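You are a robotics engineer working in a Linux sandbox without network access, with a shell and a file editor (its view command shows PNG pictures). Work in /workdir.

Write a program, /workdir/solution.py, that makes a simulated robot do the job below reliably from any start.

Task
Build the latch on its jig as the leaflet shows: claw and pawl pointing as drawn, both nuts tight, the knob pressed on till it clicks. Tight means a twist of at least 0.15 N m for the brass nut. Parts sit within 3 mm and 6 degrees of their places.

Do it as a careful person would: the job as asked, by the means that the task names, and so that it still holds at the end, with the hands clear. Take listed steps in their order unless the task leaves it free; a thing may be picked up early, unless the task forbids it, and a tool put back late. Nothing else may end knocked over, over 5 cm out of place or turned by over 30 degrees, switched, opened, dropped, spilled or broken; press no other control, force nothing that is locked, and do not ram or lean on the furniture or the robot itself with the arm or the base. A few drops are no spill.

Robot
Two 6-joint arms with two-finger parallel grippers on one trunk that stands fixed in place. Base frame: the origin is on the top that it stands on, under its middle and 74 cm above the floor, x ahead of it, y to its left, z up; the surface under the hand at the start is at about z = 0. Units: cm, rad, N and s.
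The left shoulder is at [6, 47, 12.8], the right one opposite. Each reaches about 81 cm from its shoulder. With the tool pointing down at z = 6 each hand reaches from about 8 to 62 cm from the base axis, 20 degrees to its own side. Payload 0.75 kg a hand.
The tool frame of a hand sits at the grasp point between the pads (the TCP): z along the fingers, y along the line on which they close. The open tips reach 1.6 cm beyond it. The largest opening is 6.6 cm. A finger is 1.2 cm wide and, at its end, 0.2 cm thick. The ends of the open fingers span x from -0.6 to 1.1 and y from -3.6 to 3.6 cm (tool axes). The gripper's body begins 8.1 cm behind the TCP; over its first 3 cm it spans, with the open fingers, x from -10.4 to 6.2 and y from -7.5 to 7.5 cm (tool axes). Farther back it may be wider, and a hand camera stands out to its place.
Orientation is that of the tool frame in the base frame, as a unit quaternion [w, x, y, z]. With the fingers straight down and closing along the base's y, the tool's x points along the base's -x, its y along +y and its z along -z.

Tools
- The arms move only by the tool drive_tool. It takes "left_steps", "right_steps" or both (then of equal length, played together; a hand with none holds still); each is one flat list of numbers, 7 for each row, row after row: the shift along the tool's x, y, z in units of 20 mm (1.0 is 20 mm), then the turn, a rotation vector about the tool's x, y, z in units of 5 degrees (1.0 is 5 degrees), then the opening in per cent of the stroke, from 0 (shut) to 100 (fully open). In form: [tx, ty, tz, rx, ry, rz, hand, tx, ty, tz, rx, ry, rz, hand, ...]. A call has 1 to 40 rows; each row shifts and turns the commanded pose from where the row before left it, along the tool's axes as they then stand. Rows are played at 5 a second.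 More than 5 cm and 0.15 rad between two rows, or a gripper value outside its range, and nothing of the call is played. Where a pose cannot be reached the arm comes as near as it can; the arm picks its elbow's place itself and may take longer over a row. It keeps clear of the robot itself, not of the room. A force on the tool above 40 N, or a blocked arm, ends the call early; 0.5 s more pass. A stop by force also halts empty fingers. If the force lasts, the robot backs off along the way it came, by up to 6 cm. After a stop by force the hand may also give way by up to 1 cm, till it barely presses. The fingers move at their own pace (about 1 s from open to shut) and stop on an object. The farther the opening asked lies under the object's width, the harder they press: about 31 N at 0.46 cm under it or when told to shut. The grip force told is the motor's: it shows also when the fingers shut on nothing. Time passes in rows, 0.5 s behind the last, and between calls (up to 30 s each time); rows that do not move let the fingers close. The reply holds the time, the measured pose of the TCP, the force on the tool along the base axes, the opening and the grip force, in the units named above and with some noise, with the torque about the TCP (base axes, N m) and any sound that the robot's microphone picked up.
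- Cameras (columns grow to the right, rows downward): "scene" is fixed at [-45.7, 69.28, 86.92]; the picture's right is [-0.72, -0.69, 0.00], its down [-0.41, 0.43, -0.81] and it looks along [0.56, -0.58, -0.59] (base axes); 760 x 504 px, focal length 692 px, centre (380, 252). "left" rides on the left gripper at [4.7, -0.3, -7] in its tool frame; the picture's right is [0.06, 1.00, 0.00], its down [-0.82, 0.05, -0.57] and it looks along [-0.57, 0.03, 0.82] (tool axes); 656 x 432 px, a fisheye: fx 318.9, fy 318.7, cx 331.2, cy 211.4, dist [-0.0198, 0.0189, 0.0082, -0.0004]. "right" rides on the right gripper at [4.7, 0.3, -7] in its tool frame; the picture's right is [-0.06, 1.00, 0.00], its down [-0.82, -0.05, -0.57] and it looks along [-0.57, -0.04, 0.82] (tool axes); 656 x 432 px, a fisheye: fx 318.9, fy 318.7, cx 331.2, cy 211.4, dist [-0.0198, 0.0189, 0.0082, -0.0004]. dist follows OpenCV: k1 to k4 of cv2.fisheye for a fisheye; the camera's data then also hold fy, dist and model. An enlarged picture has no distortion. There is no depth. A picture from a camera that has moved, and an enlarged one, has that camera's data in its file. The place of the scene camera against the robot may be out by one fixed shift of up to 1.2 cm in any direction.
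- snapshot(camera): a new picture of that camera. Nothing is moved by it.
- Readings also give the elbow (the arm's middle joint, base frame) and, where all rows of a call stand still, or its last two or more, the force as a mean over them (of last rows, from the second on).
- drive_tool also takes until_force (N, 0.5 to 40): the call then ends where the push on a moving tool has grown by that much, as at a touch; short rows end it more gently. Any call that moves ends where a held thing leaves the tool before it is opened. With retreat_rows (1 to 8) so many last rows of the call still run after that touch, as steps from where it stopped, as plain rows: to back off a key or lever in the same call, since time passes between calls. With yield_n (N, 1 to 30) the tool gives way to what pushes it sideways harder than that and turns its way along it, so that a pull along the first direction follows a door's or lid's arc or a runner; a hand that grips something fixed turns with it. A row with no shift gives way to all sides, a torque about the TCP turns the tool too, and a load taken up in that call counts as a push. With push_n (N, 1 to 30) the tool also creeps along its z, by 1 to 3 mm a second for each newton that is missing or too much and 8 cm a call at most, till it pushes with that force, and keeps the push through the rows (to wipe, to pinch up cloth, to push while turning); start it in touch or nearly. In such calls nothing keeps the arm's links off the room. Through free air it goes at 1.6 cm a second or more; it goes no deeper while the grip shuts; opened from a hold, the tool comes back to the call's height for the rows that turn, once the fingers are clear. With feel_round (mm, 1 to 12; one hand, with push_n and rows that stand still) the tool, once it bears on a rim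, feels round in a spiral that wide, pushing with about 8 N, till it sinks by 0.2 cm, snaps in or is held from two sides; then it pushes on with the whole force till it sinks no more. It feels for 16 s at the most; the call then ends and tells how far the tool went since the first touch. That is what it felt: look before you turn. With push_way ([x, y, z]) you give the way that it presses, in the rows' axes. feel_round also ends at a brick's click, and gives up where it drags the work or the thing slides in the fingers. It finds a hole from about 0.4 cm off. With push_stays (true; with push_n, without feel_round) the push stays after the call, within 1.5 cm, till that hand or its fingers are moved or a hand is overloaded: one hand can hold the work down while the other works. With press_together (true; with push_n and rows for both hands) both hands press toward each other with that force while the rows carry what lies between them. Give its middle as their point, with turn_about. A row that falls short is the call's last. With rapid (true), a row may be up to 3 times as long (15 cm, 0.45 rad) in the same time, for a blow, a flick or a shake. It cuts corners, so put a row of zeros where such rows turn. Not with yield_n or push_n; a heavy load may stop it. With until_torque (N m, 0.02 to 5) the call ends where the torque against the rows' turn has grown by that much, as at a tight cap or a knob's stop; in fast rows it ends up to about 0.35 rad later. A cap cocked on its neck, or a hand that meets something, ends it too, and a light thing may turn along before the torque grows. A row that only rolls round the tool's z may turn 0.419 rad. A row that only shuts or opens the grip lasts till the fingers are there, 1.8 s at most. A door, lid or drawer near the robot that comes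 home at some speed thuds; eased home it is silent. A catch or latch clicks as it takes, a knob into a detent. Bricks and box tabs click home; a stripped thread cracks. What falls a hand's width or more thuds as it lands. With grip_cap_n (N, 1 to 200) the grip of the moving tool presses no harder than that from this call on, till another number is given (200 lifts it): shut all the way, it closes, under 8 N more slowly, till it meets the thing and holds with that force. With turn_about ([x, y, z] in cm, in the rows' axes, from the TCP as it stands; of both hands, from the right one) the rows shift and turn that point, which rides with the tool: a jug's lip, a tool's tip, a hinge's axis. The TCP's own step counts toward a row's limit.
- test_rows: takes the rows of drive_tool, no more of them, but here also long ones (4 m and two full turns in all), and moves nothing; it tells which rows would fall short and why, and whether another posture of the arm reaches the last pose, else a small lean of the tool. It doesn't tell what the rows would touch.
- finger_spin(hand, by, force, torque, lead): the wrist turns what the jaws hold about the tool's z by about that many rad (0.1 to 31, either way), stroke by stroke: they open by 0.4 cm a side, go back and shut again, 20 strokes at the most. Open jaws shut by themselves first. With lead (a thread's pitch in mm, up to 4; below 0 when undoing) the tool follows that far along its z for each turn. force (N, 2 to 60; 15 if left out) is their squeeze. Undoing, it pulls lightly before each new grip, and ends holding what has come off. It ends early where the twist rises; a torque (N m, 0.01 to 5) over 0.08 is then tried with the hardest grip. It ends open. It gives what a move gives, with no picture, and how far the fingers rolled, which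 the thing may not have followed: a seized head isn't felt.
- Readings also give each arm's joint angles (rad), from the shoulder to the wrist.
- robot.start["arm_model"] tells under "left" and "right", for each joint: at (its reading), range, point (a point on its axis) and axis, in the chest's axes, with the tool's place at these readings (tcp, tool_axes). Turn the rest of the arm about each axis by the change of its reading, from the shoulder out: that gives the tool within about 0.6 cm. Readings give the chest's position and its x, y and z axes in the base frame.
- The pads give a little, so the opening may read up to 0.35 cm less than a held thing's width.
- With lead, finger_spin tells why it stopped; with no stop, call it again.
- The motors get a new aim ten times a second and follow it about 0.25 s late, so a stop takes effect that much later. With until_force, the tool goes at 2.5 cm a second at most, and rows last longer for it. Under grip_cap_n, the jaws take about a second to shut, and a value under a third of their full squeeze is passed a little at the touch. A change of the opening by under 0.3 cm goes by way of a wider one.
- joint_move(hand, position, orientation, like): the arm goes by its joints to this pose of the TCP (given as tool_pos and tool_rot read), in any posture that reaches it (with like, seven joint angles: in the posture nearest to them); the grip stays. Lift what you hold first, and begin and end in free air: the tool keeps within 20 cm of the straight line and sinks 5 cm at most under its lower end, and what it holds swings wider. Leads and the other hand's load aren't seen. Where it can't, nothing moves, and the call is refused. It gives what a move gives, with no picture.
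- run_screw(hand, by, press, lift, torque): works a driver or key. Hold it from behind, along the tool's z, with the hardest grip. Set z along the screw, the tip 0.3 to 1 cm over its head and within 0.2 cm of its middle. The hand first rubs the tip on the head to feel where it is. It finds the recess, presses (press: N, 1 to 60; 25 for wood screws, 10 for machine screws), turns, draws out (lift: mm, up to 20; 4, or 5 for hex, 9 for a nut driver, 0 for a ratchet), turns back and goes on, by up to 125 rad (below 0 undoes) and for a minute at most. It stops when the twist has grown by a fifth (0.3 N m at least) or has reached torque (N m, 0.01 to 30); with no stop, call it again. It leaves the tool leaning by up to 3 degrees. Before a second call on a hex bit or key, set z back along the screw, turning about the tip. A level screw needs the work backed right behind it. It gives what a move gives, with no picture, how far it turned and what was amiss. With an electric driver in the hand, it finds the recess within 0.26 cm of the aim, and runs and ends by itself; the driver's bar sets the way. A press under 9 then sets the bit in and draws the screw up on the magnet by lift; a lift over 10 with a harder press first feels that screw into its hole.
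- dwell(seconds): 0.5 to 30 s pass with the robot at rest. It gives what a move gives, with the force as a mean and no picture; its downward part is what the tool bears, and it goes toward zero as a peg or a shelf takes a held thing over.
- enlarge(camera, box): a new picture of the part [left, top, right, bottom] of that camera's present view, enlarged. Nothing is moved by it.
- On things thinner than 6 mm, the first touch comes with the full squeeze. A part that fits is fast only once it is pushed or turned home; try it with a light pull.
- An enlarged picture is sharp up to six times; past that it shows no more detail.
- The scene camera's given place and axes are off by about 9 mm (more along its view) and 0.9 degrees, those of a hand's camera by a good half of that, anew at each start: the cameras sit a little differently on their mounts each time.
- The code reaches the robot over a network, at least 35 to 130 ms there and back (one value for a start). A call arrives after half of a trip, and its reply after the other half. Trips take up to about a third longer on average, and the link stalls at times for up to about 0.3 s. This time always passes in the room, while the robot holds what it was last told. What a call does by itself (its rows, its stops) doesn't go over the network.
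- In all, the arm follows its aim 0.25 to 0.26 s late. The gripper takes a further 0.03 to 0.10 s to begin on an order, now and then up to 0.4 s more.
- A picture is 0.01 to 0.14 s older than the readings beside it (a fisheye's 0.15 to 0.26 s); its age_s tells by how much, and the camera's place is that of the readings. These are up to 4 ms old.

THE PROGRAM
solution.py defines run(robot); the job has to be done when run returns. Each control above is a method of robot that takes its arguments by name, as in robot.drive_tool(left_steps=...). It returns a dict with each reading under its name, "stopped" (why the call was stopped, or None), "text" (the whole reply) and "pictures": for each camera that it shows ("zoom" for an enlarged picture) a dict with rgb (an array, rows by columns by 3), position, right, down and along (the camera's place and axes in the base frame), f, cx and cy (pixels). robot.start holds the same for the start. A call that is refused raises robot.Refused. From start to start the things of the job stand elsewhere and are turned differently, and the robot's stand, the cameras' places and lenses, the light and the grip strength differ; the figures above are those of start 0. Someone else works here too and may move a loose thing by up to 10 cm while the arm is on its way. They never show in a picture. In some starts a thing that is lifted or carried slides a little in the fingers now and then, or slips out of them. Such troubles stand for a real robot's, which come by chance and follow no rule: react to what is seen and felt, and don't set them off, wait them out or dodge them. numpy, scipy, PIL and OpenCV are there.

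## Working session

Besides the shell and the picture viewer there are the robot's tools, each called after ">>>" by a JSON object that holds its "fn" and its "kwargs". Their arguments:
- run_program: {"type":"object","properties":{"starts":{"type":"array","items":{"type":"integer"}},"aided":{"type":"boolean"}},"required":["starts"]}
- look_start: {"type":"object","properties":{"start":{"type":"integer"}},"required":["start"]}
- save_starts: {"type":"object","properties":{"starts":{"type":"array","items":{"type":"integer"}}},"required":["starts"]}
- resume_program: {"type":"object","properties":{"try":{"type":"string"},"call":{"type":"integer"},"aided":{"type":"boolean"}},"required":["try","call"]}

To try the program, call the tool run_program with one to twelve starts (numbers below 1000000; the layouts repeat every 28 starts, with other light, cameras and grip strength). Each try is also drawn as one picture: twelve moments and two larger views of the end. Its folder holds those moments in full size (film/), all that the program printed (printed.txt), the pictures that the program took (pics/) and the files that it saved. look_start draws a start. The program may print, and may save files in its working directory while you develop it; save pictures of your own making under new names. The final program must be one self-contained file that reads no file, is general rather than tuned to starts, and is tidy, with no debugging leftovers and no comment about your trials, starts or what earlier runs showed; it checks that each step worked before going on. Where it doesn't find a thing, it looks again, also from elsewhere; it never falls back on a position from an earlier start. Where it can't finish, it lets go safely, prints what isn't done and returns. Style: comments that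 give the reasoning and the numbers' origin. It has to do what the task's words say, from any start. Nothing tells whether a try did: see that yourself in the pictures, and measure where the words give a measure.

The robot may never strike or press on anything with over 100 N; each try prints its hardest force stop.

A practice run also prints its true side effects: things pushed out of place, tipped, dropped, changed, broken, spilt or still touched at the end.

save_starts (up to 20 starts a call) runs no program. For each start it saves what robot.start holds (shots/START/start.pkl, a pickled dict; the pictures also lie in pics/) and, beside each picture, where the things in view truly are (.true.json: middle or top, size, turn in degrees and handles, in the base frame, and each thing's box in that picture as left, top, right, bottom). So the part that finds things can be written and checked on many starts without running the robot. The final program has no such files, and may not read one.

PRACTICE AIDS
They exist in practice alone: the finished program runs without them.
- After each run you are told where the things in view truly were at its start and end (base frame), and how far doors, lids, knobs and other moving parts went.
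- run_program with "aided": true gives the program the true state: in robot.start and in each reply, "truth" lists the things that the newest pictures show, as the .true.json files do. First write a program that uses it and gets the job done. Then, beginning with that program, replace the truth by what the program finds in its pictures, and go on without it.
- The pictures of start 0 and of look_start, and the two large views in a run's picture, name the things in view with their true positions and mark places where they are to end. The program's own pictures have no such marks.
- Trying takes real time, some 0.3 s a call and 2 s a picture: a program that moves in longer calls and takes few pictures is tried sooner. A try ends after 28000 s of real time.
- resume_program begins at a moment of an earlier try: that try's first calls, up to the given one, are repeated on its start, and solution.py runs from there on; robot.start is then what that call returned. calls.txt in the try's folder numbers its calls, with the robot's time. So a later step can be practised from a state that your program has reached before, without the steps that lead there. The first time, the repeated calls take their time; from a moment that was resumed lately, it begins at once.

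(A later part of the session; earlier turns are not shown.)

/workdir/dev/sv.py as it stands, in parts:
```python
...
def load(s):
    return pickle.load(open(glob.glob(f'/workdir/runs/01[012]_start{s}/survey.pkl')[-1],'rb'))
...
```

```bash
cd /workdir; for s in 0 2 5 6 7 8 9 10 14; do echo "=== $s"; grep -E "PLAN (left|right) nut|before release|ROLL|stroke|creep 0 |RECOVER|INSPECT (left|right) nut|! call" runs/021_start$s/log.txt | awk '/PLAN left nut/{c=1} c' | cut -c1-110 | head -${N:-36}; done | head -330
```

```text
=== 0
  587 PLAN left nut right 0.72 0.00 0.06
  644 before release [  0.11   0.04   7.66  -0.24  -0.46 119.87]
  644 ROLL -2.75 2.55 -0.37
  650 stroke 2.91 0.00 [0.03 0.03 0.01] [-2.  -2.9  1.8] 19.10
  656 creep 0 [-0.63  0.93 -1.84]
  661 stroke 8.20 0.00 [-0.12  0.12  0.05] [7.3 8.5 0.1] 20.30
  667 creep 0 [-0.53 -0.46 -0.26]
  672 stroke 13.49 0.00 [ 0.22 -0.06  0.04] [1.9 2.7 0.1] 20.30
  678 creep 0 [-1.01 -0.29  0.98]
  683 stroke 18.78 0.00 [-0.05  0.09  0.01] [ 1.1  1.4 -0.3] 18.80
  688 creep 0 [0.87 0.69 2.91]
  693 stroke 24.07 0.00 [-0.08  0.11  0.01] [1.  0.7 0.6] 19.10
  699 creep 0 [0.46 0.32 6.08]
  704 stroke 29.36 0.00 [-0.09  0.03  0.04] [-2.4 -3.5  0.2] 20.20
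  710 creep 0 [0.4  0.95 5.73]
  715 stroke 34.65 0.00 [-0.19  0.12  0.  ] [3.  4.4 2.1] 19.30
  722 creep 0 [0.3  1.7  3.76]
  726   ! call 427 drive_tool stopped in row 12 (right hand): the torque grew by the amount asked; the command
  728   ! call 429 drive_tool stopped in row 3 (right hand): the held thing left the tool; the commanded pose 
  728 RECOVER Stopped('stopped in row 3 (right hand): the held thing left the tool; the commanded pose is now 
  748 before release [  0.88  -1.34   4.5   -0.25   0.22 -46.9 ]
  748 ROLL -2.75 2.55 0.45
  751   ! call 445 drive_tool stopped in row 3 (right hand): the torque grew by the amount asked; the commande
  760   ! call 452 drive_tool stopped in row 4 (right hand): the held thing left the tool; the commanded pose 
  760 RECOVER Missing('the nut is lost from sight')
  999 PLAN left nut right 0.74 0.00 0.11
 1265 RECOVER Trouble('the left nut does not go in')
 1753 PLAN left nut right 0.82 0.00 0.18
 1777   ! call 914 drive_tool stopped in row 10 (right hand): the held thing left the tool; the commanded pose
 1777 RECOVER Missing('the nut is lost from sight')
 2101   ! call 1020 drive_tool None | right hand out of reach, approached as far as the arm can: row 21 (row 2
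 2101 RECOVER Trouble('the right arm fell short')
 2427   ! call 1124 drive_tool None | right hand out of reach, approached as far as the arm can: row 21 (row 2
 2427 RECOVER Trouble('the right arm fell short')
 2787 PLAN left nut right 0.80 0.00 0.17
 3059 RECOVER Trouble('the left nut does not go in')
=== 2
  618 PLAN left nut left 0.50 0.00 0.19
  675 before release [  0.62   0.75   8.85   0.55  -0.05 -60.  ]
  675 ROLL -2.75 2.55 0.08
  679   ! call 440 drive_tool stopped in row 4 (left hand): the torque grew by the amount asked; the commanded
  694 stroke 1.02 -0.06 [-0.09 -0.1  -0.01] [-2.8  3.1 -0.7] 19.60
  698 creep 0 [ 0.83 -1.83 -0.34]
  703 stroke 6.29 0.00 [-0.08 -0.03 -0.01] [ 0.7 -1.1  0.6] 19.20
  709 creep 0 [ 0.02 -0.99  1.06]
  714 stroke 11.57 0.00 [-0.13 -0.12  0.01] [ 0.8 -1.  -0.6] 19.00
  719 creep 0 [-0.27 -0.52  1.95]
  724 stroke 16.85 0.00 [-0.12 -0.13  0.  ] [-2.5  2.1  0.5] 20.10
  730 creep 0 [0.47 0.55 3.28]
  735 stroke 22.14 0.00 [-0.16 -0.07  0.07] [-3.1  2.5 -0.5] 20.10
  741 creep 0 [0.59 0.41 3.78]
  745 stroke 27.42 0.00 [0.09 0.15 0.02] [-1.3  1.   1. ] 19.00
  751 creep 0 [ 0.5  -0.21  4.15]
  756 stroke 32.70 0.00 [-0.08 -0.1  -0.04] [-0.9  2.3  2.1] 19.00
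  762 creep 0 [ 0.29 -0.53  3.45]
  766 stroke 37.98 0.00 [-0.05  0.01  0.  ] [0.3 0.5 7.1] 20.40
  772 creep 0 [ 0.66 -0.48  0.74]
  777 stroke 43.26 0.00 [ 0.18  0.1  -0.01] [ 0.6 -0.8  4. ] 20.50
  782 creep 0 [-0.05  0.18 -0.46]
  787 stroke 48.55 0.00 [0.01 0.08 0.01] [-1.  -0.1  0.7] 18.90
  793 creep 0 [-0.28  0.41 -0.95]
  798 stroke 53.83 0.00 [ 0.04 -0.06 -0.03] [-0.2 -0.4  0.4] 19.90
  803 creep 0 [ 0.51  0.4  -1.66]
  808 stroke 59.11 0.00 [ 0.05  0.07 -0.01] [-1.3  2.   0.6] 20.20
  814 creep 0 [ 0.3   0.08 -0.97]
  818 stroke 64.39 0.00 [ 0.13  0.02 -0.01] [ 4.2 -3.5  1.2] 19.00
  824 creep 0 [-0.28  0.01 -1.26]
  829 stroke 69.68 0.00 [0.   0.02 0.  ] [ 0.2  0.  -0.1] 19.10
  834 creep 0 [-0.06  0.24 -0.54]
  839 stroke 74.96 0.00 [ 0.03 -0.1  -0.03] [ 2.6 -2.5  2.4] 19.90
  845 creep 0 [-0.57  0.52 -0.95]
  846 RECOVER Trouble('the left nut does not get tight')
  858 RECOVER Missing('the nut is lost from sight')
=== 5
  549 PLAN left nut left 0.57 0.00 0.12
  568 RECOVER Missing('the nut is lost from sight')
  638 PLAN left nut left 0.73 0.00 0.13
  690 before release [   0.22   -1.22    7.52   -0.26   -0.07 -164.89]
  690 ROLL -2.75 2.55 0.35
  692   ! call 393 drive_tool stopped in row 4 (left hand): the torque grew by the amount asked; the commanded
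  707 stroke 1.05 -0.06 [-0.13 -0.03 -0.04] [-0.7  2.  -1.8] 19.80
  712 creep 0 [ 0.49  0.29 -2.74]
  718 stroke 6.34 0.00 [0.04 0.08 0.04] [ 1.2 -1.9 -0.3] 19.10
  723 creep 0 [1.07 0.15 1.45]
  728 stroke 11.62 0.00 [0.07 0.12 0.04] [ 4.3 -7.5 -0.6] 19.10
  734 creep 0 [0.63 0.39 3.71]
  739 stroke 16.90 0.00 [-0.12 -0.11  0.01] [0.1 0.2 0.7] 18.70
  744 creep 0 [ 1.78 -0.34  4.66]
  749 stroke 22.18 0.00 [0.07 0.07 0.01] [-0.1 -0.3  0.2] 19.30
  755 creep 0 [ 0.5  -0.82  5.12]
  760 stroke 27.46 0.00 [-0.18 -0.06 -0.02] [-4.3  4.9  0.1] 19.00
  766 creep 0 [ 1.01 -0.45  5.23]
  771 stroke 32.75 0.00 [0.13 0.08 0.01] [ 1.  -1.8  3.8] 20.30
  777 creep 0 [-0.15  0.24  1.85]
  782 stroke 38.05 0.00 [0.05 0.06 0.05] [ 1.1 -0.6  0.1] 20.50
  788 creep 0 [0.11 0.71 0.77]
  792 stroke 43.33 0.00 [-0.14 -0.12 -0.03] [-5.   6.6 -0.2] 19.10
  798 creep 0 [-0.44  0.54  0.34]
  803 stroke 48.62 0.00 [-0.09 -0.13 -0.02] [-5.   7.1  0.1] 20.40
  809 creep 0 [ 0.15  0.07 -2.18]
  814 stroke 53.91 0.00 [-0.09 -0.1  -0.03] [-3.9  5.3 -0.8] 20.50
  820 creep 0 [ 0.09  0.26 -1.36]
  824 stroke 59.19 0.00 [ 0.06 -0.01  0.02] [ 2.1 -1.8 -0.1] 19.10
  830 creep 0 [-0.06 -0.01 -0.9 ]
  835 stroke 64.47 0.00 [-0.13 -0.14 -0.02] [0.4 0.9 0.4] 20.20
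  841 creep 0 [ 0.18 -0.25 -1.27]
  846 stroke 69.76 0.00 [0.09 0.15 0.01] [ 4.  -4.9  1.1] 20.40
  852 creep 0 [ 0.16 -0.9  -1.  ]
  857 stroke 75.05 0.00 [-0.06 -0.04  0.01] [ 2.4 -2.3  1. ] 18.90
  863 creep 0 [-0.61  0.76 -2.07]
=== 6
  539 PLAN left nut right 0.51 0.00 0.04
  586 before release [ -0.8   -0.24   8.5    0.07  -0.2  134.94]
  586 ROLL -2.75 2.55 -0.39
  591 stroke 2.93 0.00 [ 0.03 -0.09  0.  ] [-0.4  0.1  2.7] 20.60
  596 creep 0 [-2.01  0.51 -2.57]
  601 stroke 8.23 0.00 [ 0.16 -0.03  0.01] [ 2.8  6.7 -0.2] 19.30
  608 creep 0 [-1.18 -0.72 -0.65]
  613 stroke 13.50 0.00 [ 0.23 -0.18  0.03] [ 1.1  1.7 -0.3] 19.50
  619 creep 0 [-0.53 -1.    1.14]
  624 stroke 18.79 0.00 [ 0.16 -0.06 -0.01] [ 0.4 -0.5 -0.6] 20.20
  630 creep 0 [-0.68 -0.57  2.86]
  635 stroke 24.06 0.00 [ 0.   -0.04  0.02] [-0.6 -1.1 -0.1] 20.40
  641 creep 0 [-0.04 -0.09  4.77]
  646 stroke 29.35 0.00 [-0.1   0.02  0.04] [-0.2 -1.4  0. ] 19.00
  652 creep 0 [-0.42  0.53  4.28]
  656 stroke 34.62 0.00 [-0.19  0.01  0.03] [ 0.5 -0.8  1.3] 20.00
  662 creep 0 [1.13 0.92 4.09]
  667   ! call 456 drive_tool stopped in row 13 (right hand): the torque grew by the amount asked; the command
  682 stroke 39.04 0.15 [ 0.01 -0.08  0.04] [-2.  -3.7  6.2] 18.10
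  689 creep 0 [-2.67  2.21 -7.48]
  691   ! call 472 drive_tool stopped in row 3 (right hand): the torque grew by the amount asked; the commande
  707 stroke 39.75 0.17 [ 0.11 -0.01  0.25] [ 1.  -2.9  1.5] 19.00
  710 INSPECT left nut [-0.03 -0.28] [0.37] 0.25 -0.00
  710 PLAN right nut right 0.88 0.00 0.04
  756 before release [ -0.54  -0.84   8.64  -1.47  -0.39 149.9 ]
  756 ROLL -2.75 2.55 2.68
  759 stroke -0.12 0.00 [ 0.1   0.05 -0.06] [-0.7 -0.5  3.7] 19.20
  764   ! call 517 drive_tool stopped in row 12 (right hand): the arm was blocked (hand on something outside);
  764 RECOVER Stopped('stopped in row 12 (right hand): the arm was blocked (hand on something outside); the co
  785 before release [ -1.38  -6.11   6.99  -1.61  -1.69 156.77]
  785 ROLL -2.75 2.55 0.51
  788 stroke 2.03 0.00 [ 0.15 -0.27  0.09] [ 0.7 -0.3  1.7] 19.40
  794 creep 0 [-3.03 -1.02 -0.35]
  799 stroke 7.37 0.00 [ 0.3  -0.18  0.03] [ 0.  -2.   0.7] 19.20
  805 creep 0 [-3.21 -0.7  -2.76]
  810 stroke 12.65 0.00 [ 0.17 -0.21  0.05] [-0.9 -3.   0.5] 20.20
=== 7
  622 PLAN left nut right 0.63 0.00 0.12
  664 before release [  0.4    0.14   7.57   0.1   -0.49 104.97]
  664 ROLL -2.75 2.55 -0.54
  669 stroke 3.08 0.00 [-0.06  0.14  0.01] [1.9 2.2 3.9] 19.10
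  675 creep 0 [ 0.01 -0.32 -1.3 ]
  680 stroke 8.38 0.00 [ 0.1  -0.02  0.01] [1.2 2.7 0.3] 19.70
  685 creep 0 [-0.19  0.28  3.87]
  690 stroke 13.66 0.00 [-0.14  0.08  0.03] [2.1 2.9 0.4] 20.60
  696 creep 0 [ 0.65 -0.06  5.64]
  701 stroke 18.95 0.00 [-0.27  0.13  0.  ] [3.5 3.6 0.3] 18.90
  706 creep 0 [-0.09  0.09  5.57]
  711 stroke 24.24 0.00 [-0.25  0.1   0.01] [2.4 3.5 1.2] 19.90
  717 creep 0 [0.17 0.45 5.15]
  722 stroke 29.53 0.00 [0.02 0.   0.02] [-2.6 -5.5 -0.5] 20.40
  727 creep 0 [0.67 0.21 4.14]
  732 stroke 34.81 0.00 [-0.27  0.17  0.04] [0.3 1.2 4. ] 19.10
  738 creep 0 [0.28 0.7  2.79]
  742   ! call 437 drive_tool stopped in row 12 (right hand): the torque grew by the amount asked; the command
  746   ! call 440 drive_tool stopped in row 4 (right hand): the held thing left the tool; the commanded pose 
  746 RECOVER Stopped('stopped in row 4 (right hand): the held thing left the tool; the commanded pose is now 
  768 before release [ -1.48   0.4    4.52  -0.21  -0.02 -71.41]
  768 ROLL -2.75 2.55 2.52
  770 stroke 0.01 0.00 [ 0.08 -0.03  0.11] [-0.5  0.3 -0.3] 19.50
  776 creep 0 [1.68 0.52 7.  ]
  779   ! call 461 drive_tool stopped in row 4 (right hand): the held thing left the tool; the commanded pose 
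  794 stroke 1.50 -0.04 [ 0.18 -0.08  0.04] [-1.6 -3.  -2.1] 0.00
  798 creep 0 [1.07 1.39 3.8 ]
  801   ! call 477 drive_tool stopped in row 3 (right hand): the torque grew by the amount asked; the commande
  815 stroke 2.40 -0.04 [ 0.06 -0.06  0.  ] [-0.1 -0.8 -0.7] 0.00
  819 creep 0 [ 1.14 -0.01  1.8 ]
  822   ! call 493 drive_tool stopped in row 3 (right hand): the torque grew by the amount asked; the commande
  830 stroke 3.06 0.27 [ 0.22 -0.16  0.35] [-2.2 -3.9 -3.8] 19.40
  833 INSPECT left nut [0.26 0.07] [0.73] 0.19 0.00
  893 PLAN right nut right 0.50 0.00 0.13
  944 before release [  0.58  -0.81   6.08  -0.06   0.21 -14.68]
  944 ROLL -2.75 2.55 2.49
=== 8
  515 PLAN left nut right 0.48 0.00 0.21
  572 before release [  -0.81    0.37    7.75    1.2    -1.99 -164.69]
  572 ROLL -2.75 2.55 0.47
  577 stroke 2.07 0.00 [-0.23  0.16  0.02] [-1.4 -1.4  5.5] 20.60
  582 creep 0 [ 0.85  0.59 -0.45]
  587 stroke 7.36 0.00 [0.05 0.01 0.03] [ 3.1  5.5 -0.8] 19.10
  593 creep 0 [-0.6   0.46  1.46]
  598 stroke 12.65 0.00 [ 0.11 -0.01 -0.01] [-0.3 -0.6 -0.1] 20.00
  604 creep 0 [-0.82  0.1   2.75]
  609 stroke 17.94 0.00 [-0.18  0.17  0.  ] [ 0.7  1.1 -0.6] 20.40
  615 creep 0 [0.19 0.03 3.74]
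  620 stroke 23.24 0.00 [ 0.15 -0.15  0.01] [-3.3 -5.7  0.2] 19.30
  626 creep 0 [0.64 0.88 4.23]
  631 stroke 28.52 0.00 [-0.1   0.    0.05] [-0.9 -2.8 -0.3] 19.50
  637 creep 0 [0.87 0.67 4.13]
  642 stroke 33.81 0.00 [-0.24  0.12  0.03] [-0.4 -0.1  0.2] 20.50
  648 creep 0 [0.77 0.72 4.04]
  653   ! call 367 drive_tool stopped in row 14 (right hand): the torque grew by the amount asked; the command
  668 stroke 39.17 0.20 [-0.07  0.01  0.28] [4.7 8.2 2.1] 14.40
  672 INSPECT left nut [-0.34  0.11] [0.78] 0.03 -0.00
  672 PLAN right nut right 0.49 0.00 0.19
  716 before release [  0.09   0.33   8.74  -0.28   0.27 -15.  ]
  716 ROLL -2.75 2.55 2.46
  719 stroke 0.09 0.00 [0.08 0.   0.02] [-2.  -1.5  3.5] 18.80
  725 creep 0 [-0.14 -1.13 -0.01]
  730 stroke 5.37 0.00 [ 0.1  -0.14  0.06] [-2.5 -3.4 -0.4] 20.20
  736 creep 0 [-0.06  0.48 -0.81]
  741 stroke 10.65 0.00 [ 0.12 -0.1   0.01] [-1.7 -2.4 -0.7] 20.60
  747 creep 0 [-0.25  0.29 -1.32]
  752 stroke 15.94 0.00 [-0.17  0.1   0.04] [0.8 1.1 0.7] 19.40
  758 creep 0 [-0.16  0.82 -1.93]
  763 stroke 21.21 0.00 [-0.15  0.1  -0.02] [ 0.5  2.2 -0.7] 20.40
  769 creep 0 [-0.76  0.61 -2.72]
  774 stroke 26.49 0.00 [ 0.05 -0.05  0.04] [-1.4  0.  -0.5] 20.40
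  780 creep 0 [-1.32  0.31 -2.52]
  784 stroke 31.77 0.00 [ 0.1   0.02 -0.03] [1.7 2.8 0.7] 19.40
=== 9
  635 PLAN left nut left 0.49 0.00 0.23
  682 before release [-0.02 -0.33  7.42 -0.21  0.06 74.98]
  682 ROLL -2.75 2.55 0.56
  685   ! call 450 drive_tool stopped in row 4 (left hand): the torque grew by the amount asked; the commanded
  700 stroke 1.02 -0.05 [ 0.02  0.03 -0.04] [ 0.9 -3.5 -0.3] 18.60
  705 creep 0 [0.51 0.81 0.86]
  710 stroke 6.31 0.00 [0.02 0.04 0.03] [ 3.5 -5.6  0.4] 20.10
  715 creep 0 [1.38 0.81 2.65]
  720 stroke 11.59 0.00 [ 0.15  0.13 -0.02] [ 2.7 -5.5 -0.9] 20.20
  726 creep 0 [1.36 0.08 3.28]
  731 stroke 16.88 0.00 [ 0.09  0.04 -0.01] [ 2.5 -5.3 -0.3] 18.90
  736 creep 0 [0.67 0.06 4.28]
  741 stroke 22.15 0.00 [-0.21 -0.04  0.01] [-2.9  4.   0.7] 18.60
  747 creep 0 [ 0.43 -0.84  5.04]
  752 stroke 27.44 0.00 [0.17 0.12 0.02] [-1.   1.4  1.8] 19.10
  758 creep 0 [ 0.21 -0.84  4.24]
  762 stroke 32.73 0.00 [-0.05 -0.01  0.01] [-1.   1.2  2. ] 20.30
  768 creep 0 [-0.06 -0.62  1.75]
  773 stroke 38.01 0.00 [ 0.11  0.03 -0.05] [-0.4  0.5  2.4] 20.60
  779 creep 0 [ 0.69  0.21 -0.54]
  784 stroke 43.30 0.00 [ 0.08 -0.07 -0.02] [ 1.2 -1.1  1.4] 18.80
  789 creep 0 [ 0.73  0.01 -0.91]
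  794 stroke 48.58 0.00 [-0.19 -0.1  -0.04] [-0.9  0.9 -0.5] 20.10
  800 creep 0 [-0.24 -0.01 -1.15]
  805 stroke 53.87 0.00 [-0.09 -0.12 -0.02] [-0.2  1.8 -0.6] 20.70
  810 creep 0 [-0.46  0.24 -2.12]
  815 stroke 59.15 0.00 [ 0.03 -0.08  0.01] [ 0.6 -1.4  0.3] 20.00
  821 creep 0 [-0.52  0.63 -2.02]
  826 stroke 64.43 0.00 [ 0.17  0.04 -0.05] [ 1.9 -3.8  0.7] 18.90
  832 creep 0 [-0.09  1.64 -1.32]
  836 stroke 69.72 0.00 [-0.03  0.04  0.03] [0.  1.  0.3] 20.10
  842 creep 0 [-0.17  0.81 -0.48]
  847 stroke 75.01 0.00 [ 0.07  0.08 -0.01] [ 1.8 -3.6  2.1] 20.70
  853 creep 0 [ 0.3   1.02 -0.44]
  854 RECOVER Trouble('the left nut does not get tight')
  858 PLAN left nut left 0.83 0.00 0.25
=== 10
  621 PLAN left nut right 0.49 0.00 0.11
  674 before release [   0.19   -1.47    9.32   -0.25    0.03 -134.95]
  674 ROLL -2.75 2.55 -0.00
  678 stroke 2.54 0.00 [ 0.15 -0.11  0.05] [-0.8 -2.2 -0.2] 19.10
  684 creep 0 [-0.7   0.47 -0.13]
  689 stroke 7.83 0.00 [-0.05  0.02  0.03] [6.2 8.9 0.2] 20.10
  695 creep 0 [-0.06 -1.43  0.94]
  700 stroke 13.12 0.00 [ 0.21 -0.16  0.01] [0.8 1.2 0.5] 20.60
  706 creep 0 [-0.1  -0.51  2.46]
  710 stroke 18.40 0.00 [ 0.14 -0.09  0.01] [1.2 0.8 0.4] 19.20
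  716 creep 0 [ 0.14 -1.15  3.68]
  721 stroke 23.68 0.00 [ 0.05 -0.03  0.  ] [-1.2 -2.2  0.1] 20.20
  727 creep 0 [0.44 0.21 6.68]
  732 stroke 28.96 0.00 [ 0.05 -0.08  0.03] [-3.5 -6.3  0. ] 20.30
  737 creep 0 [0.54 1.68 5.65]
  742 stroke 34.24 0.00 [-0.19  0.19  0.02] [ 0.1 -0.8  2.2] 19.00
  748 creep 0 [-0.06  0.55  3.  ]
  753   ! call 458 drive_tool stopped in row 13 (right hand): the torque grew by the amount asked; the command
  768 stroke 38.76 0.14 [-0.1  -0.01  0.22] [-1.8 -4.7  7.9] 19.20
  773 creep 0 [-2.18 -0.59 -8.87]
  776   ! call 474 drive_tool stopped in row 3 (right hand): the torque grew by the amount asked; the commande
  783 stroke 39.10 0.29 [-0.24  0.12  0.37] [ 1.  -0.3  9. ] 19.50
  786 INSPECT left nut [ 0.22 -0.07] [0.09] 0.37 -0.00
  786 PLAN right nut right 0.50 0.00 0.09
  829 before release [ -0.45  -0.23   6.71   0.11   0.21 -59.93]
  829 ROLL -2.75 2.55 2.50
  832 stroke 0.04 0.00 [-0.17  0.13  0.05] [1.7 1.9 6.6] 20.80
  838 creep 0 [-0.67 -0.76 -2.21]
  843 stroke 5.33 0.00 [ 0.06 -0.01  0.03] [ 0.2  0.1 -0.2] 20.50
  849 creep 0 [-2.19 -0.65 -2.85]
  853 stroke 10.60 0.00 [ 0.05 -0.18  0.05] [-0.6 -2.2  0.7] 19.20
  859 creep 0 [-2.   -0.53 -2.97]
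  864 stroke 15.87 0.00 [ 0.02 -0.13  0.02] [-1.4 -3.6 -0.2] 20.20
  870 creep 0 [-0.93 -1.15 -2.67]
  875 stroke 21.14 0.00 [-0.06 -0.07  0.08] [-2.5 -2.5 -0.1] 19.00
  881 creep 0 [ 0.67 -0.47 -1.81]
=== 14
  679 PLAN left nut left 0.50 0.00 0.11
  738 before release [   0.06   -0.32    8.     -0.26   -0.01 -135.16]
  738 ROLL -2.75 2.55 -0.10
  741   ! call 409 drive_tool stopped in row 3 (left hand): the torque grew by the amount asked; the commanded
  756 stroke 0.69 -0.08 [ 0.18  0.   -0.01] [ 1.6 -3.2  0.2] 18.70
  762 creep 0 [-2.01  1.11 -0.01]
  766 stroke 5.99 0.00 [-0.07 -0.01  0.  ] [ 2.7 -4.1 -0.7] 18.90
  772 creep 0 [-1.22  2.83  2.29]
  777 stroke 11.27 0.00 [0.06 0.14 0.01] [ 1.4 -2.4  1.3] 18.90
  783 creep 0 [1.04 0.68 3.55]
  788 stroke 16.55 0.00 [ 0.1   0.02 -0.02] [-0.8  0.2  0.7] 19.20
  794 creep 0 [ 0.85 -0.57  4.76]
  799 stroke 21.84 0.00 [-0.12 -0.09 -0.02] [-2.9  5.3 -0.5] 19.00
  804 creep 0 [-1.28 -0.42  4.03]
  809 stroke 27.12 0.00 [ 0.   -0.01  0.  ] [-1.1  2.3  0.3] 20.40
  815 creep 0 [ 1.11 -0.22  3.34]
  820 stroke 32.40 0.00 [ 0.04  0.05 -0.01] [-1.4  4.6  0.5] 20.30
  826 creep 0 [1.08 0.1  2.03]
  831 stroke 37.68 0.00 [ 0.16  0.04 -0.01] [ 0.3 -2.3  3.7] 19.00
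  837 creep 0 [ 0.34 -0.28  0.62]
  842 stroke 42.97 0.00 [ 0.15  0.03 -0.05] [ 2.7 -3.4  2.7] 18.90
  848 creep 0 [-0.12 -0.55 -0.49]
  852 stroke 48.24 0.00 [ 0.1  -0.01 -0.03] [-0.1 -0.2  0.4] 19.20
  858 creep 0 [-0.54  0.08 -1.11]
  863 stroke 53.53 0.00 [ 0.06 -0.02 -0.04] [-0.4  0.1  1. ] 20.00
  869 creep 0 [ 0.57  0.22 -1.7 ]
  874 stroke 58.81 0.00 [-0.09 -0.08 -0.03] [-1.   1.3  0.6] 20.30
  880 creep 0 [ 0.15 -0.44 -1.69]
  885 stroke 64.08 0.00 [ 0.15  0.06 -0.02] [ 3.4 -4.5  0.6] 19.00
  891 creep 0 [-1.07 -0.12 -1.92]
  896 stroke 69.37 0.00 [0.07 0.11 0.02] [ 2.2 -4.6  0.5] 19.20
  902 creep 0 [-0.52  0.82 -1.62]
  906 stroke 74.66 0.00 [ 0.02 -0.02  0.04] [-0.8 -0.2 -0.4] 19.20
```

```bash
cd /workdir; ls runs/021_start8 | grep -v "^v" | head -30; sed -n 335,372p runs/021_start8/calls.txt | cut -c1-220; python3 -c "
import pickle,numpy as np
s=pickle.load(open('shots/0/start.pkl','rb'))
for side in ('left','right'):
    m=s['arm_model'][side]; print(side, np.round(m['axis'],2).tolist(), m['range'], m['tool_axes'])
"
```

```text
calls.txt
cp_bearings.pkl
cp_bracket.pkl
cp_claw.pkl
cp_knob.pkl
cp_left_bolt.pkl
cp_left_nut.pkl
cp_pawl.pkl
cp_right_bolt.pkl
cp_right_nut.pkl
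cp_strap.pkl
film
film.png
log.txt
pics
printed.txt
solution.py
335 582.5 s drive_tool
336 583.9 s drive_tool
337 587.4 s drive_tool
338 588.8 s drive_tool
339 592.2 s drive_tool
340 593.3 s drive_tool
341 594.7 s drive_tool
342 598.1 s drive_tool
343 599.6 s drive_tool
344 603.0 s drive_tool
345 604.1 s drive_tool
346 605.5 s drive_tool
347 609.0 s drive_tool
348 610.4 s drive_tool
349 613.9 s drive_tool
350 615.0 s drive_tool
351 616.6 s drive_tool
352 620.2 s drive_tool
353 621.7 s drive_tool
354 625.1 s drive_tool
355 626.2 s drive_tool
356 627.6 s drive_tool
357 631.1 s drive_tool
358 632.5 s drive_tool
359 636.0 s drive_tool
360 637.0 s drive_tool
361 638.5 s drive_tool
362 641.9 s drive_tool
363 643.3 s drive_tool
364 646.8 s drive_tool
365 647.8 s drive_tool
366 649.2 s drive_tool
367 652.9 s drive_tool
368 653.7 s joint_move
369 655.2 s drive_tool
370 656.6 s drive_tool
371 658.0 s drive_tool
372 659.5 s drive_tool
left [[0.0, 0.0, -1.0], [0.82, 0.58, 0.0], [0.0, 0.0, 0.0], [0.82, 0.58, 0.0], [-0.56, 0.8, -0.21], [0.82, 0.58, -0.0], [0.01, -0.01, 1.0]] [[-3.05433, 3.05433], [-1.81514, 1.22173], [0.0, 0.0], [0.03491, 3.10669], [-3.05433, 3.05433], [-1.8326, 2.19911], [-3.05433, 3.05433]] [[-1.0, 0.0044, 0.009], [0.0045, 0.9999, 0.0133], [-0.0089, 0.0133, -0.9999]]
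right [[0.0, 0.0, 1.0], [-0.54, 0.84, 0.0], [0.0, 0.0, 0.0], [-0.54, 0.84, 0.0], [0.84, 0.53, 0.13], [-0.54, 0.84, 0.0], [-0.01, -0.01, -1.0]] [[-3.05433, 3.05433], [-1.81514, 1.22173], [0.0, 0.0], [0.03491, 3.10669], [-3.05433, 3.05433], [-1.8326, 2.19911], [-3.05433, 3.05433]] [[-0.9999, -0.0024, 0.0123], [-0.0024, 1.0, -0.0076], [-0.0123, -0.0076, -0.9999]]
```

```bash
cd /workdir; for s in 6 7 8 10; do echo "=== $s"; awk '/PLAN right nut/{c=1} c' runs/021_start$s/log.txt | grep -E "PLAN|before release|ROLL|stroke|creep 0 |RECOVER|INSPECT (left|right) nut|! call|tighten" | awk '/PLAN knob/{exit} 1' | cut -c1-130; done | head -190
```

```text
=== 6
  710 PLAN right nut right 0.88 0.00 0.04
  756 before release [ -0.54  -0.84   8.64  -1.47  -0.39 149.9 ]
  756 ROLL -2.75 2.55 2.68
  759 stroke -0.12 0.00 [ 0.1   0.05 -0.06] [-0.7 -0.5  3.7] 19.20
  764   ! call 517 drive_tool stopped in row 12 (right hand): the arm was blocked (hand on something outside); the commanded pose 
  764 RECOVER Stopped('stopped in row 12 (right hand): the arm was blocked (hand on something outside); the commanded pose is now 
  785 before release [ -1.38  -6.11   6.99  -1.61  -1.69 156.77]
  785 ROLL -2.75 2.55 0.51
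  788 stroke 2.03 0.00 [ 0.15 -0.27  0.09] [ 0.7 -0.3  1.7] 19.40
  794 creep 0 [-3.03 -1.02 -0.35]
  799 stroke 7.37 0.00 [ 0.3  -0.18  0.03] [ 0.  -2.   0.7] 19.20
  805 creep 0 [-3.21 -0.7  -2.76]
  810 stroke 12.65 0.00 [ 0.17 -0.21  0.05] [-0.9 -3.   0.5] 20.20
  817 creep 0 [-1.45 -0.55 -2.96]
  822 stroke 17.93 0.00 [ 0.05 -0.08  0.05] [-1.   0.   0.3] 20.50
  828 creep 0 [-1.39 -0.22 -3.08]
  832 stroke 23.21 0.00 [ 0.12 -0.08  0.03] [-2.8 -1.4 -0.1] 19.10
  838 creep 0 [ 1.71 -1.72 -1.45]
  843 stroke 28.49 0.00 [-0.14  0.16 -0.02] [ 1.   3.5 -1. ] 20.50
  849 creep 0 [ 2.14 -0.84 -1.23]
  854 stroke 33.77 0.00 [ 0.    0.   -0.01] [0.8 0.9 0. ] 19.10
  860 creep 0 [ 1.04  0.27 -0.63]
  865   ! call 567 drive_tool stopped in row 13 (right hand): the torque grew by the amount asked; the commanded pose is now the m
  867 tighten [-0.04  0.1   0.22] [ 1.5  1.7 -5.9] 1.61
  869 tighten [-0.19  0.13  0.2 ] [ 0.7  1.8 -4.8] 1.65
  870 tighten [-0.1   0.11  0.18] [ 0.6  2.3 -6.8] 1.70
  872 tighten [ 0.1  -0.09  0.3 ] [-0.3  0.1 -8.3] 1.73
  873 tighten [ 0.12 -0.14  0.09] [-0.1  1.5 -9.5] 1.79
  874 tighten [ 0.08 -0.09  0.26] [ 1.4  3.1 -8.6] 1.82
  876 tighten [ 0.11 -0.07  0.33] [-0.7  1.5 -8.5] 1.85
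  877 tighten [-0.02 -0.01  0.37] [ 1.7  6.5 -8.6] 1.88
  877 stroke 38.40 0.29 [-0.02 -0.01  0.37] [ 1.7  6.5 -8.6] 19.20
  881 INSPECT right nut [-0.23 -0.56] [0.54] 0.63 0.00
=== 7
  893 PLAN right nut right 0.50 0.00 0.13
  944 before release [  0.58  -0.81   6.08  -0.06   0.21 -14.68]
  944 ROLL -2.75 2.55 2.49
  948 stroke 0.06 0.00 [ 0.11 -0.16  0.08] [-4.6 -5.7  0.2] 19.10
  954 creep 0 [ 0.12 -2.04 -0.19]
  958 stroke 5.34 0.00 [ 0.03 -0.13  0.05] [-2.6 -3.8 -0.1] 20.00
  964 creep 0 [-0.01  0.83 -0.09]
  969 stroke 10.63 0.00 [0.01 0.04 0.02] [-3.4 -4.8 -0.4] 20.40
  975 creep 0 [-0.21  1.9  -0.74]
  980 stroke 15.92 0.00 [-0.19  0.09  0.  ] [1.2 3.  0.1] 18.90
  985 creep 0 [ 1.1   0.37 -1.59]
  990 stroke 21.20 0.00 [ 0.05  0.03 -0.02] [-1.5 -1.2  0.6] 19.20
  996 creep 0 [ 0.36  0.13 -2.85]
 1001 stroke 26.49 0.00 [-0.09  0.1  -0.01] [4.4 5.5 0.3] 20.40
 1006 creep 0 [ 0.   -0.59 -2.62]
 1011 stroke 31.78 0.00 [ 0.01  0.02 -0.01] [3.1 2.9 0.5] 18.90
 1017 creep 0 [-0.2   0.57 -1.33]
 1022 stroke 37.06 0.00 [-0.04 -0.1   0.05] [ 2.1  3.9 -0.1] 19.10
 1027 creep 0 [-1.34 -1.01 -0.91]
 1031   ! call 636 drive_tool stopped in row 6 (right hand): the torque grew by the amount asked; the commanded pose is now the me
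 1033 tighten [-0.18  0.26  0.13] [ 3.7  5.5 -1.1] -0.89
 1034 tighten [-0.18 -0.05  0.24] [ 4.8  6.5 -3.2] -0.87
 1036 tighten [-0.21  0.06  0.35] [ 5.9  5.3 -2.4] -0.84
 1036 stroke 38.96 0.27 [-0.21  0.06  0.35] [ 5.9  5.3 -2.4] 18.80
 1039 INSPECT right nut [ 0.68 -0.17] [0.12] 0.54 -0.00
=== 8
  672 PLAN right nut right 0.49 0.00 0.19
  716 before release [  0.09   0.33   8.74  -0.28   0.27 -15.  ]
  716 ROLL -2.75 2.55 2.46
  719 stroke 0.09 0.00 [0.08 0.   0.02] [-2.  -1.5  3.5] 18.80
  725 creep 0 [-0.14 -1.13 -0.01]
  730 stroke 5.37 0.00 [ 0.1  -0.14  0.06] [-2.5 -3.4 -0.4] 20.20
  736 creep 0 [-0.06  0.48 -0.81]
  741 stroke 10.65 0.00 [ 0.12 -0.1   0.01] [-1.7 -2.4 -0.7] 20.60
  747 creep 0 [-0.25  0.29 -1.32]
  752 stroke 15.94 0.00 [-0.17  0.1   0.04] [0.8 1.1 0.7] 19.40
  758 creep 0 [-0.16  0.82 -1.93]
  763 stroke 21.21 0.00 [-0.15  0.1  -0.02] [ 0.5  2.2 -0.7] 20.40
  769 creep 0 [-0.76  0.61 -2.72]
  774 stroke 26.49 0.00 [ 0.05 -0.05  0.04] [-1.4  0.  -0.5] 20.40
  780 creep 0 [-1.32  0.31 -2.52]
  784 stroke 31.77 0.00 [ 0.1   0.02 -0.03] [1.7 2.8 0.7] 19.40
  790 creep 0 [ 0.63 -1.31 -1.12]
  795 stroke 37.05 0.00 [-0.12  0.19  0.01] [1.7 2.2 1.3] 19.90
  801 creep 0 [ 0.86 -1.39 -0.13]
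  805   ! call 451 drive_tool stopped in row 7 (right hand): the torque grew by the amount asked; the commanded pose is now the me
  807 tighten [-0.19  0.07  0.14] [ 3.2  4.5 -3.1] -0.93
  808 tighten [-0.23  0.06  0.21] [ 3.8  5.6 -2.5] -0.89
  810 tighten [-0.2   0.05  0.19] [ 3.2  4.7 -2.5] -0.85
  811 tighten [-0.17  0.01  0.19] [ 3.7  5.7 -3.9] -0.81
  813 tighten [-0.11 -0.02  0.2 ] [ 3.8  4.9 -4.5] -0.77
  814 tighten [-0.17 -0.02  0.22] [ 1.7  3.3 -2.9] -0.74
  816 tighten [ 0.01 -0.15  0.24] [ 0.1 -0.3 -4.1] -0.70
  817 tighten [-0.09 -0.05  0.19] [ 0.9  1.2 -3.5] -0.66
  818 tighten [-0.07 -0.08  0.21] [ 1.3  0.6 -4.4] -0.62
  820 tighten [-0.02 -0.07  0.26] [ 0.7  0.9 -3.1] -0.58
  820 stroke 39.21 0.18 [-0.02 -0.07  0.26] [ 0.7  0.9 -3.1] 18.50
  823 INSPECT right nut [ 0.85 -0.29] [0.45] 1.20 0.00
=== 10
  786 PLAN right nut right 0.50 0.00 0.09
  829 before release [ -0.45  -0.23   6.71   0.11   0.21 -59.93]
  829 ROLL -2.75 2.55 2.50
  832 stroke 0.04 0.00 [-0.17  0.13  0.05] [1.7 1.9 6.6] 20.80
  838 creep 0 [-0.67 -0.76 -2.21]
  843 stroke 5.33 0.00 [ 0.06 -0.01  0.03] [ 0.2  0.1 -0.2] 20.50
  849 creep 0 [-2.19 -0.65 -2.85]
  853 stroke 10.60 0.00 [ 0.05 -0.18  0.05] [-0.6 -2.2  0.7] 19.20
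  859 creep 0 [-2.   -0.53 -2.97]
  864 stroke 15.87 0.00 [ 0.02 -0.13  0.02] [-1.4 -3.6 -0.2] 20.20
  870 creep 0 [-0.93 -1.15 -2.67]
  875 stroke 21.14 0.00 [-0.06 -0.07  0.08] [-2.5 -2.5 -0.1] 19.00
  881 creep 0 [ 0.67 -0.47 -1.81]
  886 stroke 26.43 0.00 [-0.07  0.08  0.02] [1.9 2.  0.5] 19.50
  892 creep 0 [-0.07 -0.04 -1.83]
  897 stroke 31.73 0.00 [-0.09 -0.05  0.08] [ 2.3  1.2 -0.1] 20.50
  903 creep 0 [ 0.13  0.99 -1.33]
  907 stroke 37.01 0.00 [ 0.16 -0.06  0.  ] [-0.5 -0.4 -0.3] 19.40
  913 creep 0 [-0.04  0.45 -0.51]
  916   ! call 551 drive_tool stopped in row 6 (right hand): the torque grew by the amount asked; the commanded pose is now the me
  919 tighten [-0.13 -0.02  0.16] [ 1.7  2.1 -5.4] -1.15
  920 tighten [-0.25  0.12  0.24] [ 1.8  3.3 -4.2] -1.11
  921 tighten [-0.14  0.02  0.23] [ 2.9  3.7 -5.5] -1.07
  923 tighten [-0.17  0.02  0.25] [ 2.3  2.5 -5.9] -1.03
  924 tighten [-0.14  0.    0.29] [ 2.5  3.8 -6.9] -0.99
  926 tighten [ 0.14 -0.13  0.1 ] [ 0.6  1.5 -4. ] -0.95
  927 tighten [-0.05 -0.11  0.14] [-0.4 -0.9 -4.1] -0.90
  929 tighten [-0.01 -0.16  0.18] [-2.5 -3.6 -5.2] -0.87
  930 tighten [ 0.02 -0.2   0.13] [-4.  -3.2 -5.5] -0.83
  931 tighten [ 0.03 -0.18  0.15] [-3.3 -3.9 -4.6] -0.79
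  931 stroke 38.97 0.21 [ 0.03 -0.18  0.15] [-3.3 -3.9 -4.6] 18.50
  935 INSPECT right nut [ 1.03 -0.47] [0.12] 0.79 0.00
```

```bash
cd /workdir; grep -n "" runs/021_start20/log.txt | awk -F: '$1>0' | sed -n '/PLAN bracket/,$p' | cut -c1-230 | tail -42; cat runs/021_start20/printed.txt | head
```

```text
158:  303 miss [1.17 1.  ]
159:  304 creep 3.50 [ 0.89 -0.45 -4.38]
160:  304 miss [1.04 1.11]
161:  305 creep 2.50 [ 0.35  0.49 -3.57]
162:  305 miss [0.64 0.63]
163:  306 down 28.60 [ 0.13  0.61 -1.08] [-5.7  7.5 -3.3]
164:  307 down 26.60 [0.   0.51 1.03] [ 1.7 -1.6 -0.6]
165:  308 down 24.10 [0.21 0.08 0.75] [ 2.9 -4.7  0.1]
166:  309 down 21.10 [-0.47  0.52  0.47] [ 3.8 -4.8 -0.3]
167:  311 down 15.83 [-0.09 -0.13  5.08] [-0.3 -0.3  0.1]
168:  312   v39 l jig ok sup 0.89 shown 0.28 sur 0 [ 0.04 -0.12 -0.01] [-0.09  0.04  0.02] post 0.89 
169:  312   v39 l bracket ok sup 0.94 shown 0.66 sur 0 [-0.22 -0.21  0.08] [-0.14  0.08  0.05] post 0.92 | true [ 0.8 -2.7  0.6] yaw -0 tilt 1
170:  312 load bracket 2.40 [0.2 0.2 0.1] [-0.05  0.13 -0.04]
171:  312 heights [24.11 24.36]
172:  312 before release [ 0.05 -1.7  24.23 -0.03 -0.21  0.19]
173:  317   v40 l jig ok sup 0.83 shown 0.31 sur 0 [-0.2   0.08 -0.21] [ 0.1   0.11 -0.01] post 0.85 
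174:  317   v40 l bracket ok sup 0.90 shown 0.61 sur 1 [-1.11 -0.21  0.14] [ 0.02 -0.32  0.49] post 0.90 | true [ 1.1 -2.7  0.5] yaw 0 tilt 0
175:  317 INSPECT bracket [-0.08 -0.89] [0.28 0.3 ] 0.31 0.57
176:  317 CHECKPOINT bracket call 162 wall 749 cpu 63 rss 207 MB
177:  317 PLAN pawl right 1.56 0.44 0.21
178:  336   ! call 166 drive_tool stopped in row 3 (right hand): the force on the tool passed its limit at 40 N (the readings are from after the stop); the commanded pose is now the measured one | right joints allow a turn about t
179:  336 RECOVER Stopped('stopped in row 3 (right hand): the force on the tool passed its limit at 40 N (the readings are from after the stop); the commanded pose is now the measured one')
180:  339   ! call 168 drive_tool stopped in row 7 (right hand): the force on the tool passed its limit at 40 N (the readings are from after the stop); the commanded pose is now the measured one | right joints allow a turn about t
181:  339 RECOVER Stopped('stopped in row 7 (right hand): the force on the tool passed its limit at 40 N (the readings are from after the stop); the commanded pose is now the measured one')
182:  341   ! call 170 drive_tool stopped in row 6 (right hand): the force on the tool passed its limit at 40 N (the readings are from after the stop); the commanded pose is now the measured one | right joints allow a turn about t
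183:  341 RECOVER Stopped('stopped in row 6 (right hand): the force on the tool passed its limit at 40 N (the readings are from after the stop); the commanded pose is now the measured one')
184:  344   ! call 172 drive_tool stopped in row 5 (right hand): the force on the tool passed its limit at 43 N (the readings are from after the stop); the commanded pose is now the measured one | right joints allow a turn about t
185:  344 RECOVER Stopped('stopped in row 5 (right hand): the force on the tool passed its limit at 43 N (the readings are from after the stop); the commanded pose is now the measured one')
186:  346   ! call 174 drive_tool stopped in row 5 (right hand): the force on the tool passed its limit at 43 N (the readings are from after the stop); the commanded pose is now the measured one | right joints allow a turn about t
187:  346 RECOVER Stopped('stopped in row 5 (right hand): the force on the tool passed its limit at 43 N (the readings are from after the stop); the commanded pose is now the measured one')
188:  346 PLAN pawl right 1.56 0.44 0.21
189:  350   v41 r pawl ok sup 0.83 shown 1.00 sur 0 [-0.02  0.11  0.25] [0.   0.04 0.03] post 0.81 | true [ 0.3 -3.6 -0.1] yaw 1 tilt 0
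190:  350 refound 0.09
191:  354 creep 28 [ 3.3   2.8  16.15]
192:  355   ! call 180 drive_tool stopped in row 2 (right hand): the force on the tool passed its limit at 56 N (the readings are from after the stop); the commanded pose is now the measured one | right joints allow a turn about t
193:  355 RECOVER Stopped('stopped in row 2 (right hand): the force on the tool passed its limit at 56 N (the readings are from after the stop); the commanded pose is now the measured one')
194:  357   ! call 182 drive_tool stopped in row 6 (right hand): the force on the tool passed its limit at 41 N (the readings are from after the stop); the commanded pose is now the measured one | right joints allow a turn about t
195:  357 RECOVER Stopped('stopped in row 6 (right hand): the force on the tool passed its limit at 41 N (the readings are from after the stop); the commanded pose is now the measured one')
196:  359   ! call 184 drive_tool stopped in row 4 (right hand): the force on the tool passed its limit at 42 N (the readings are from after the stop); the commanded pose is now the measured one | right joints allow a turn about t
197:  359 RECOVER Stopped('stopped in row 4 (right hand): the force on the tool passed its limit at 42 N (the readings are from after the stop); the commanded pose is now the measured one')
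198:  362   ! call 186 drive_tool stopped in row 4 (right hand): the force on the tool passed its limit at 40 N (the readings are from after the stop); the commanded pose is now the measured one | right joints allow a turn about t
199:  370 END wall 827 cpu 67
Not done: stopped in row 4 (right hand): the force on the tool passed its limit at 42 N (the readings are from after the stop); the commanded pose is now the measured one. Not fitted: pawl, claw, strap, left nut, right nut, knob.
```

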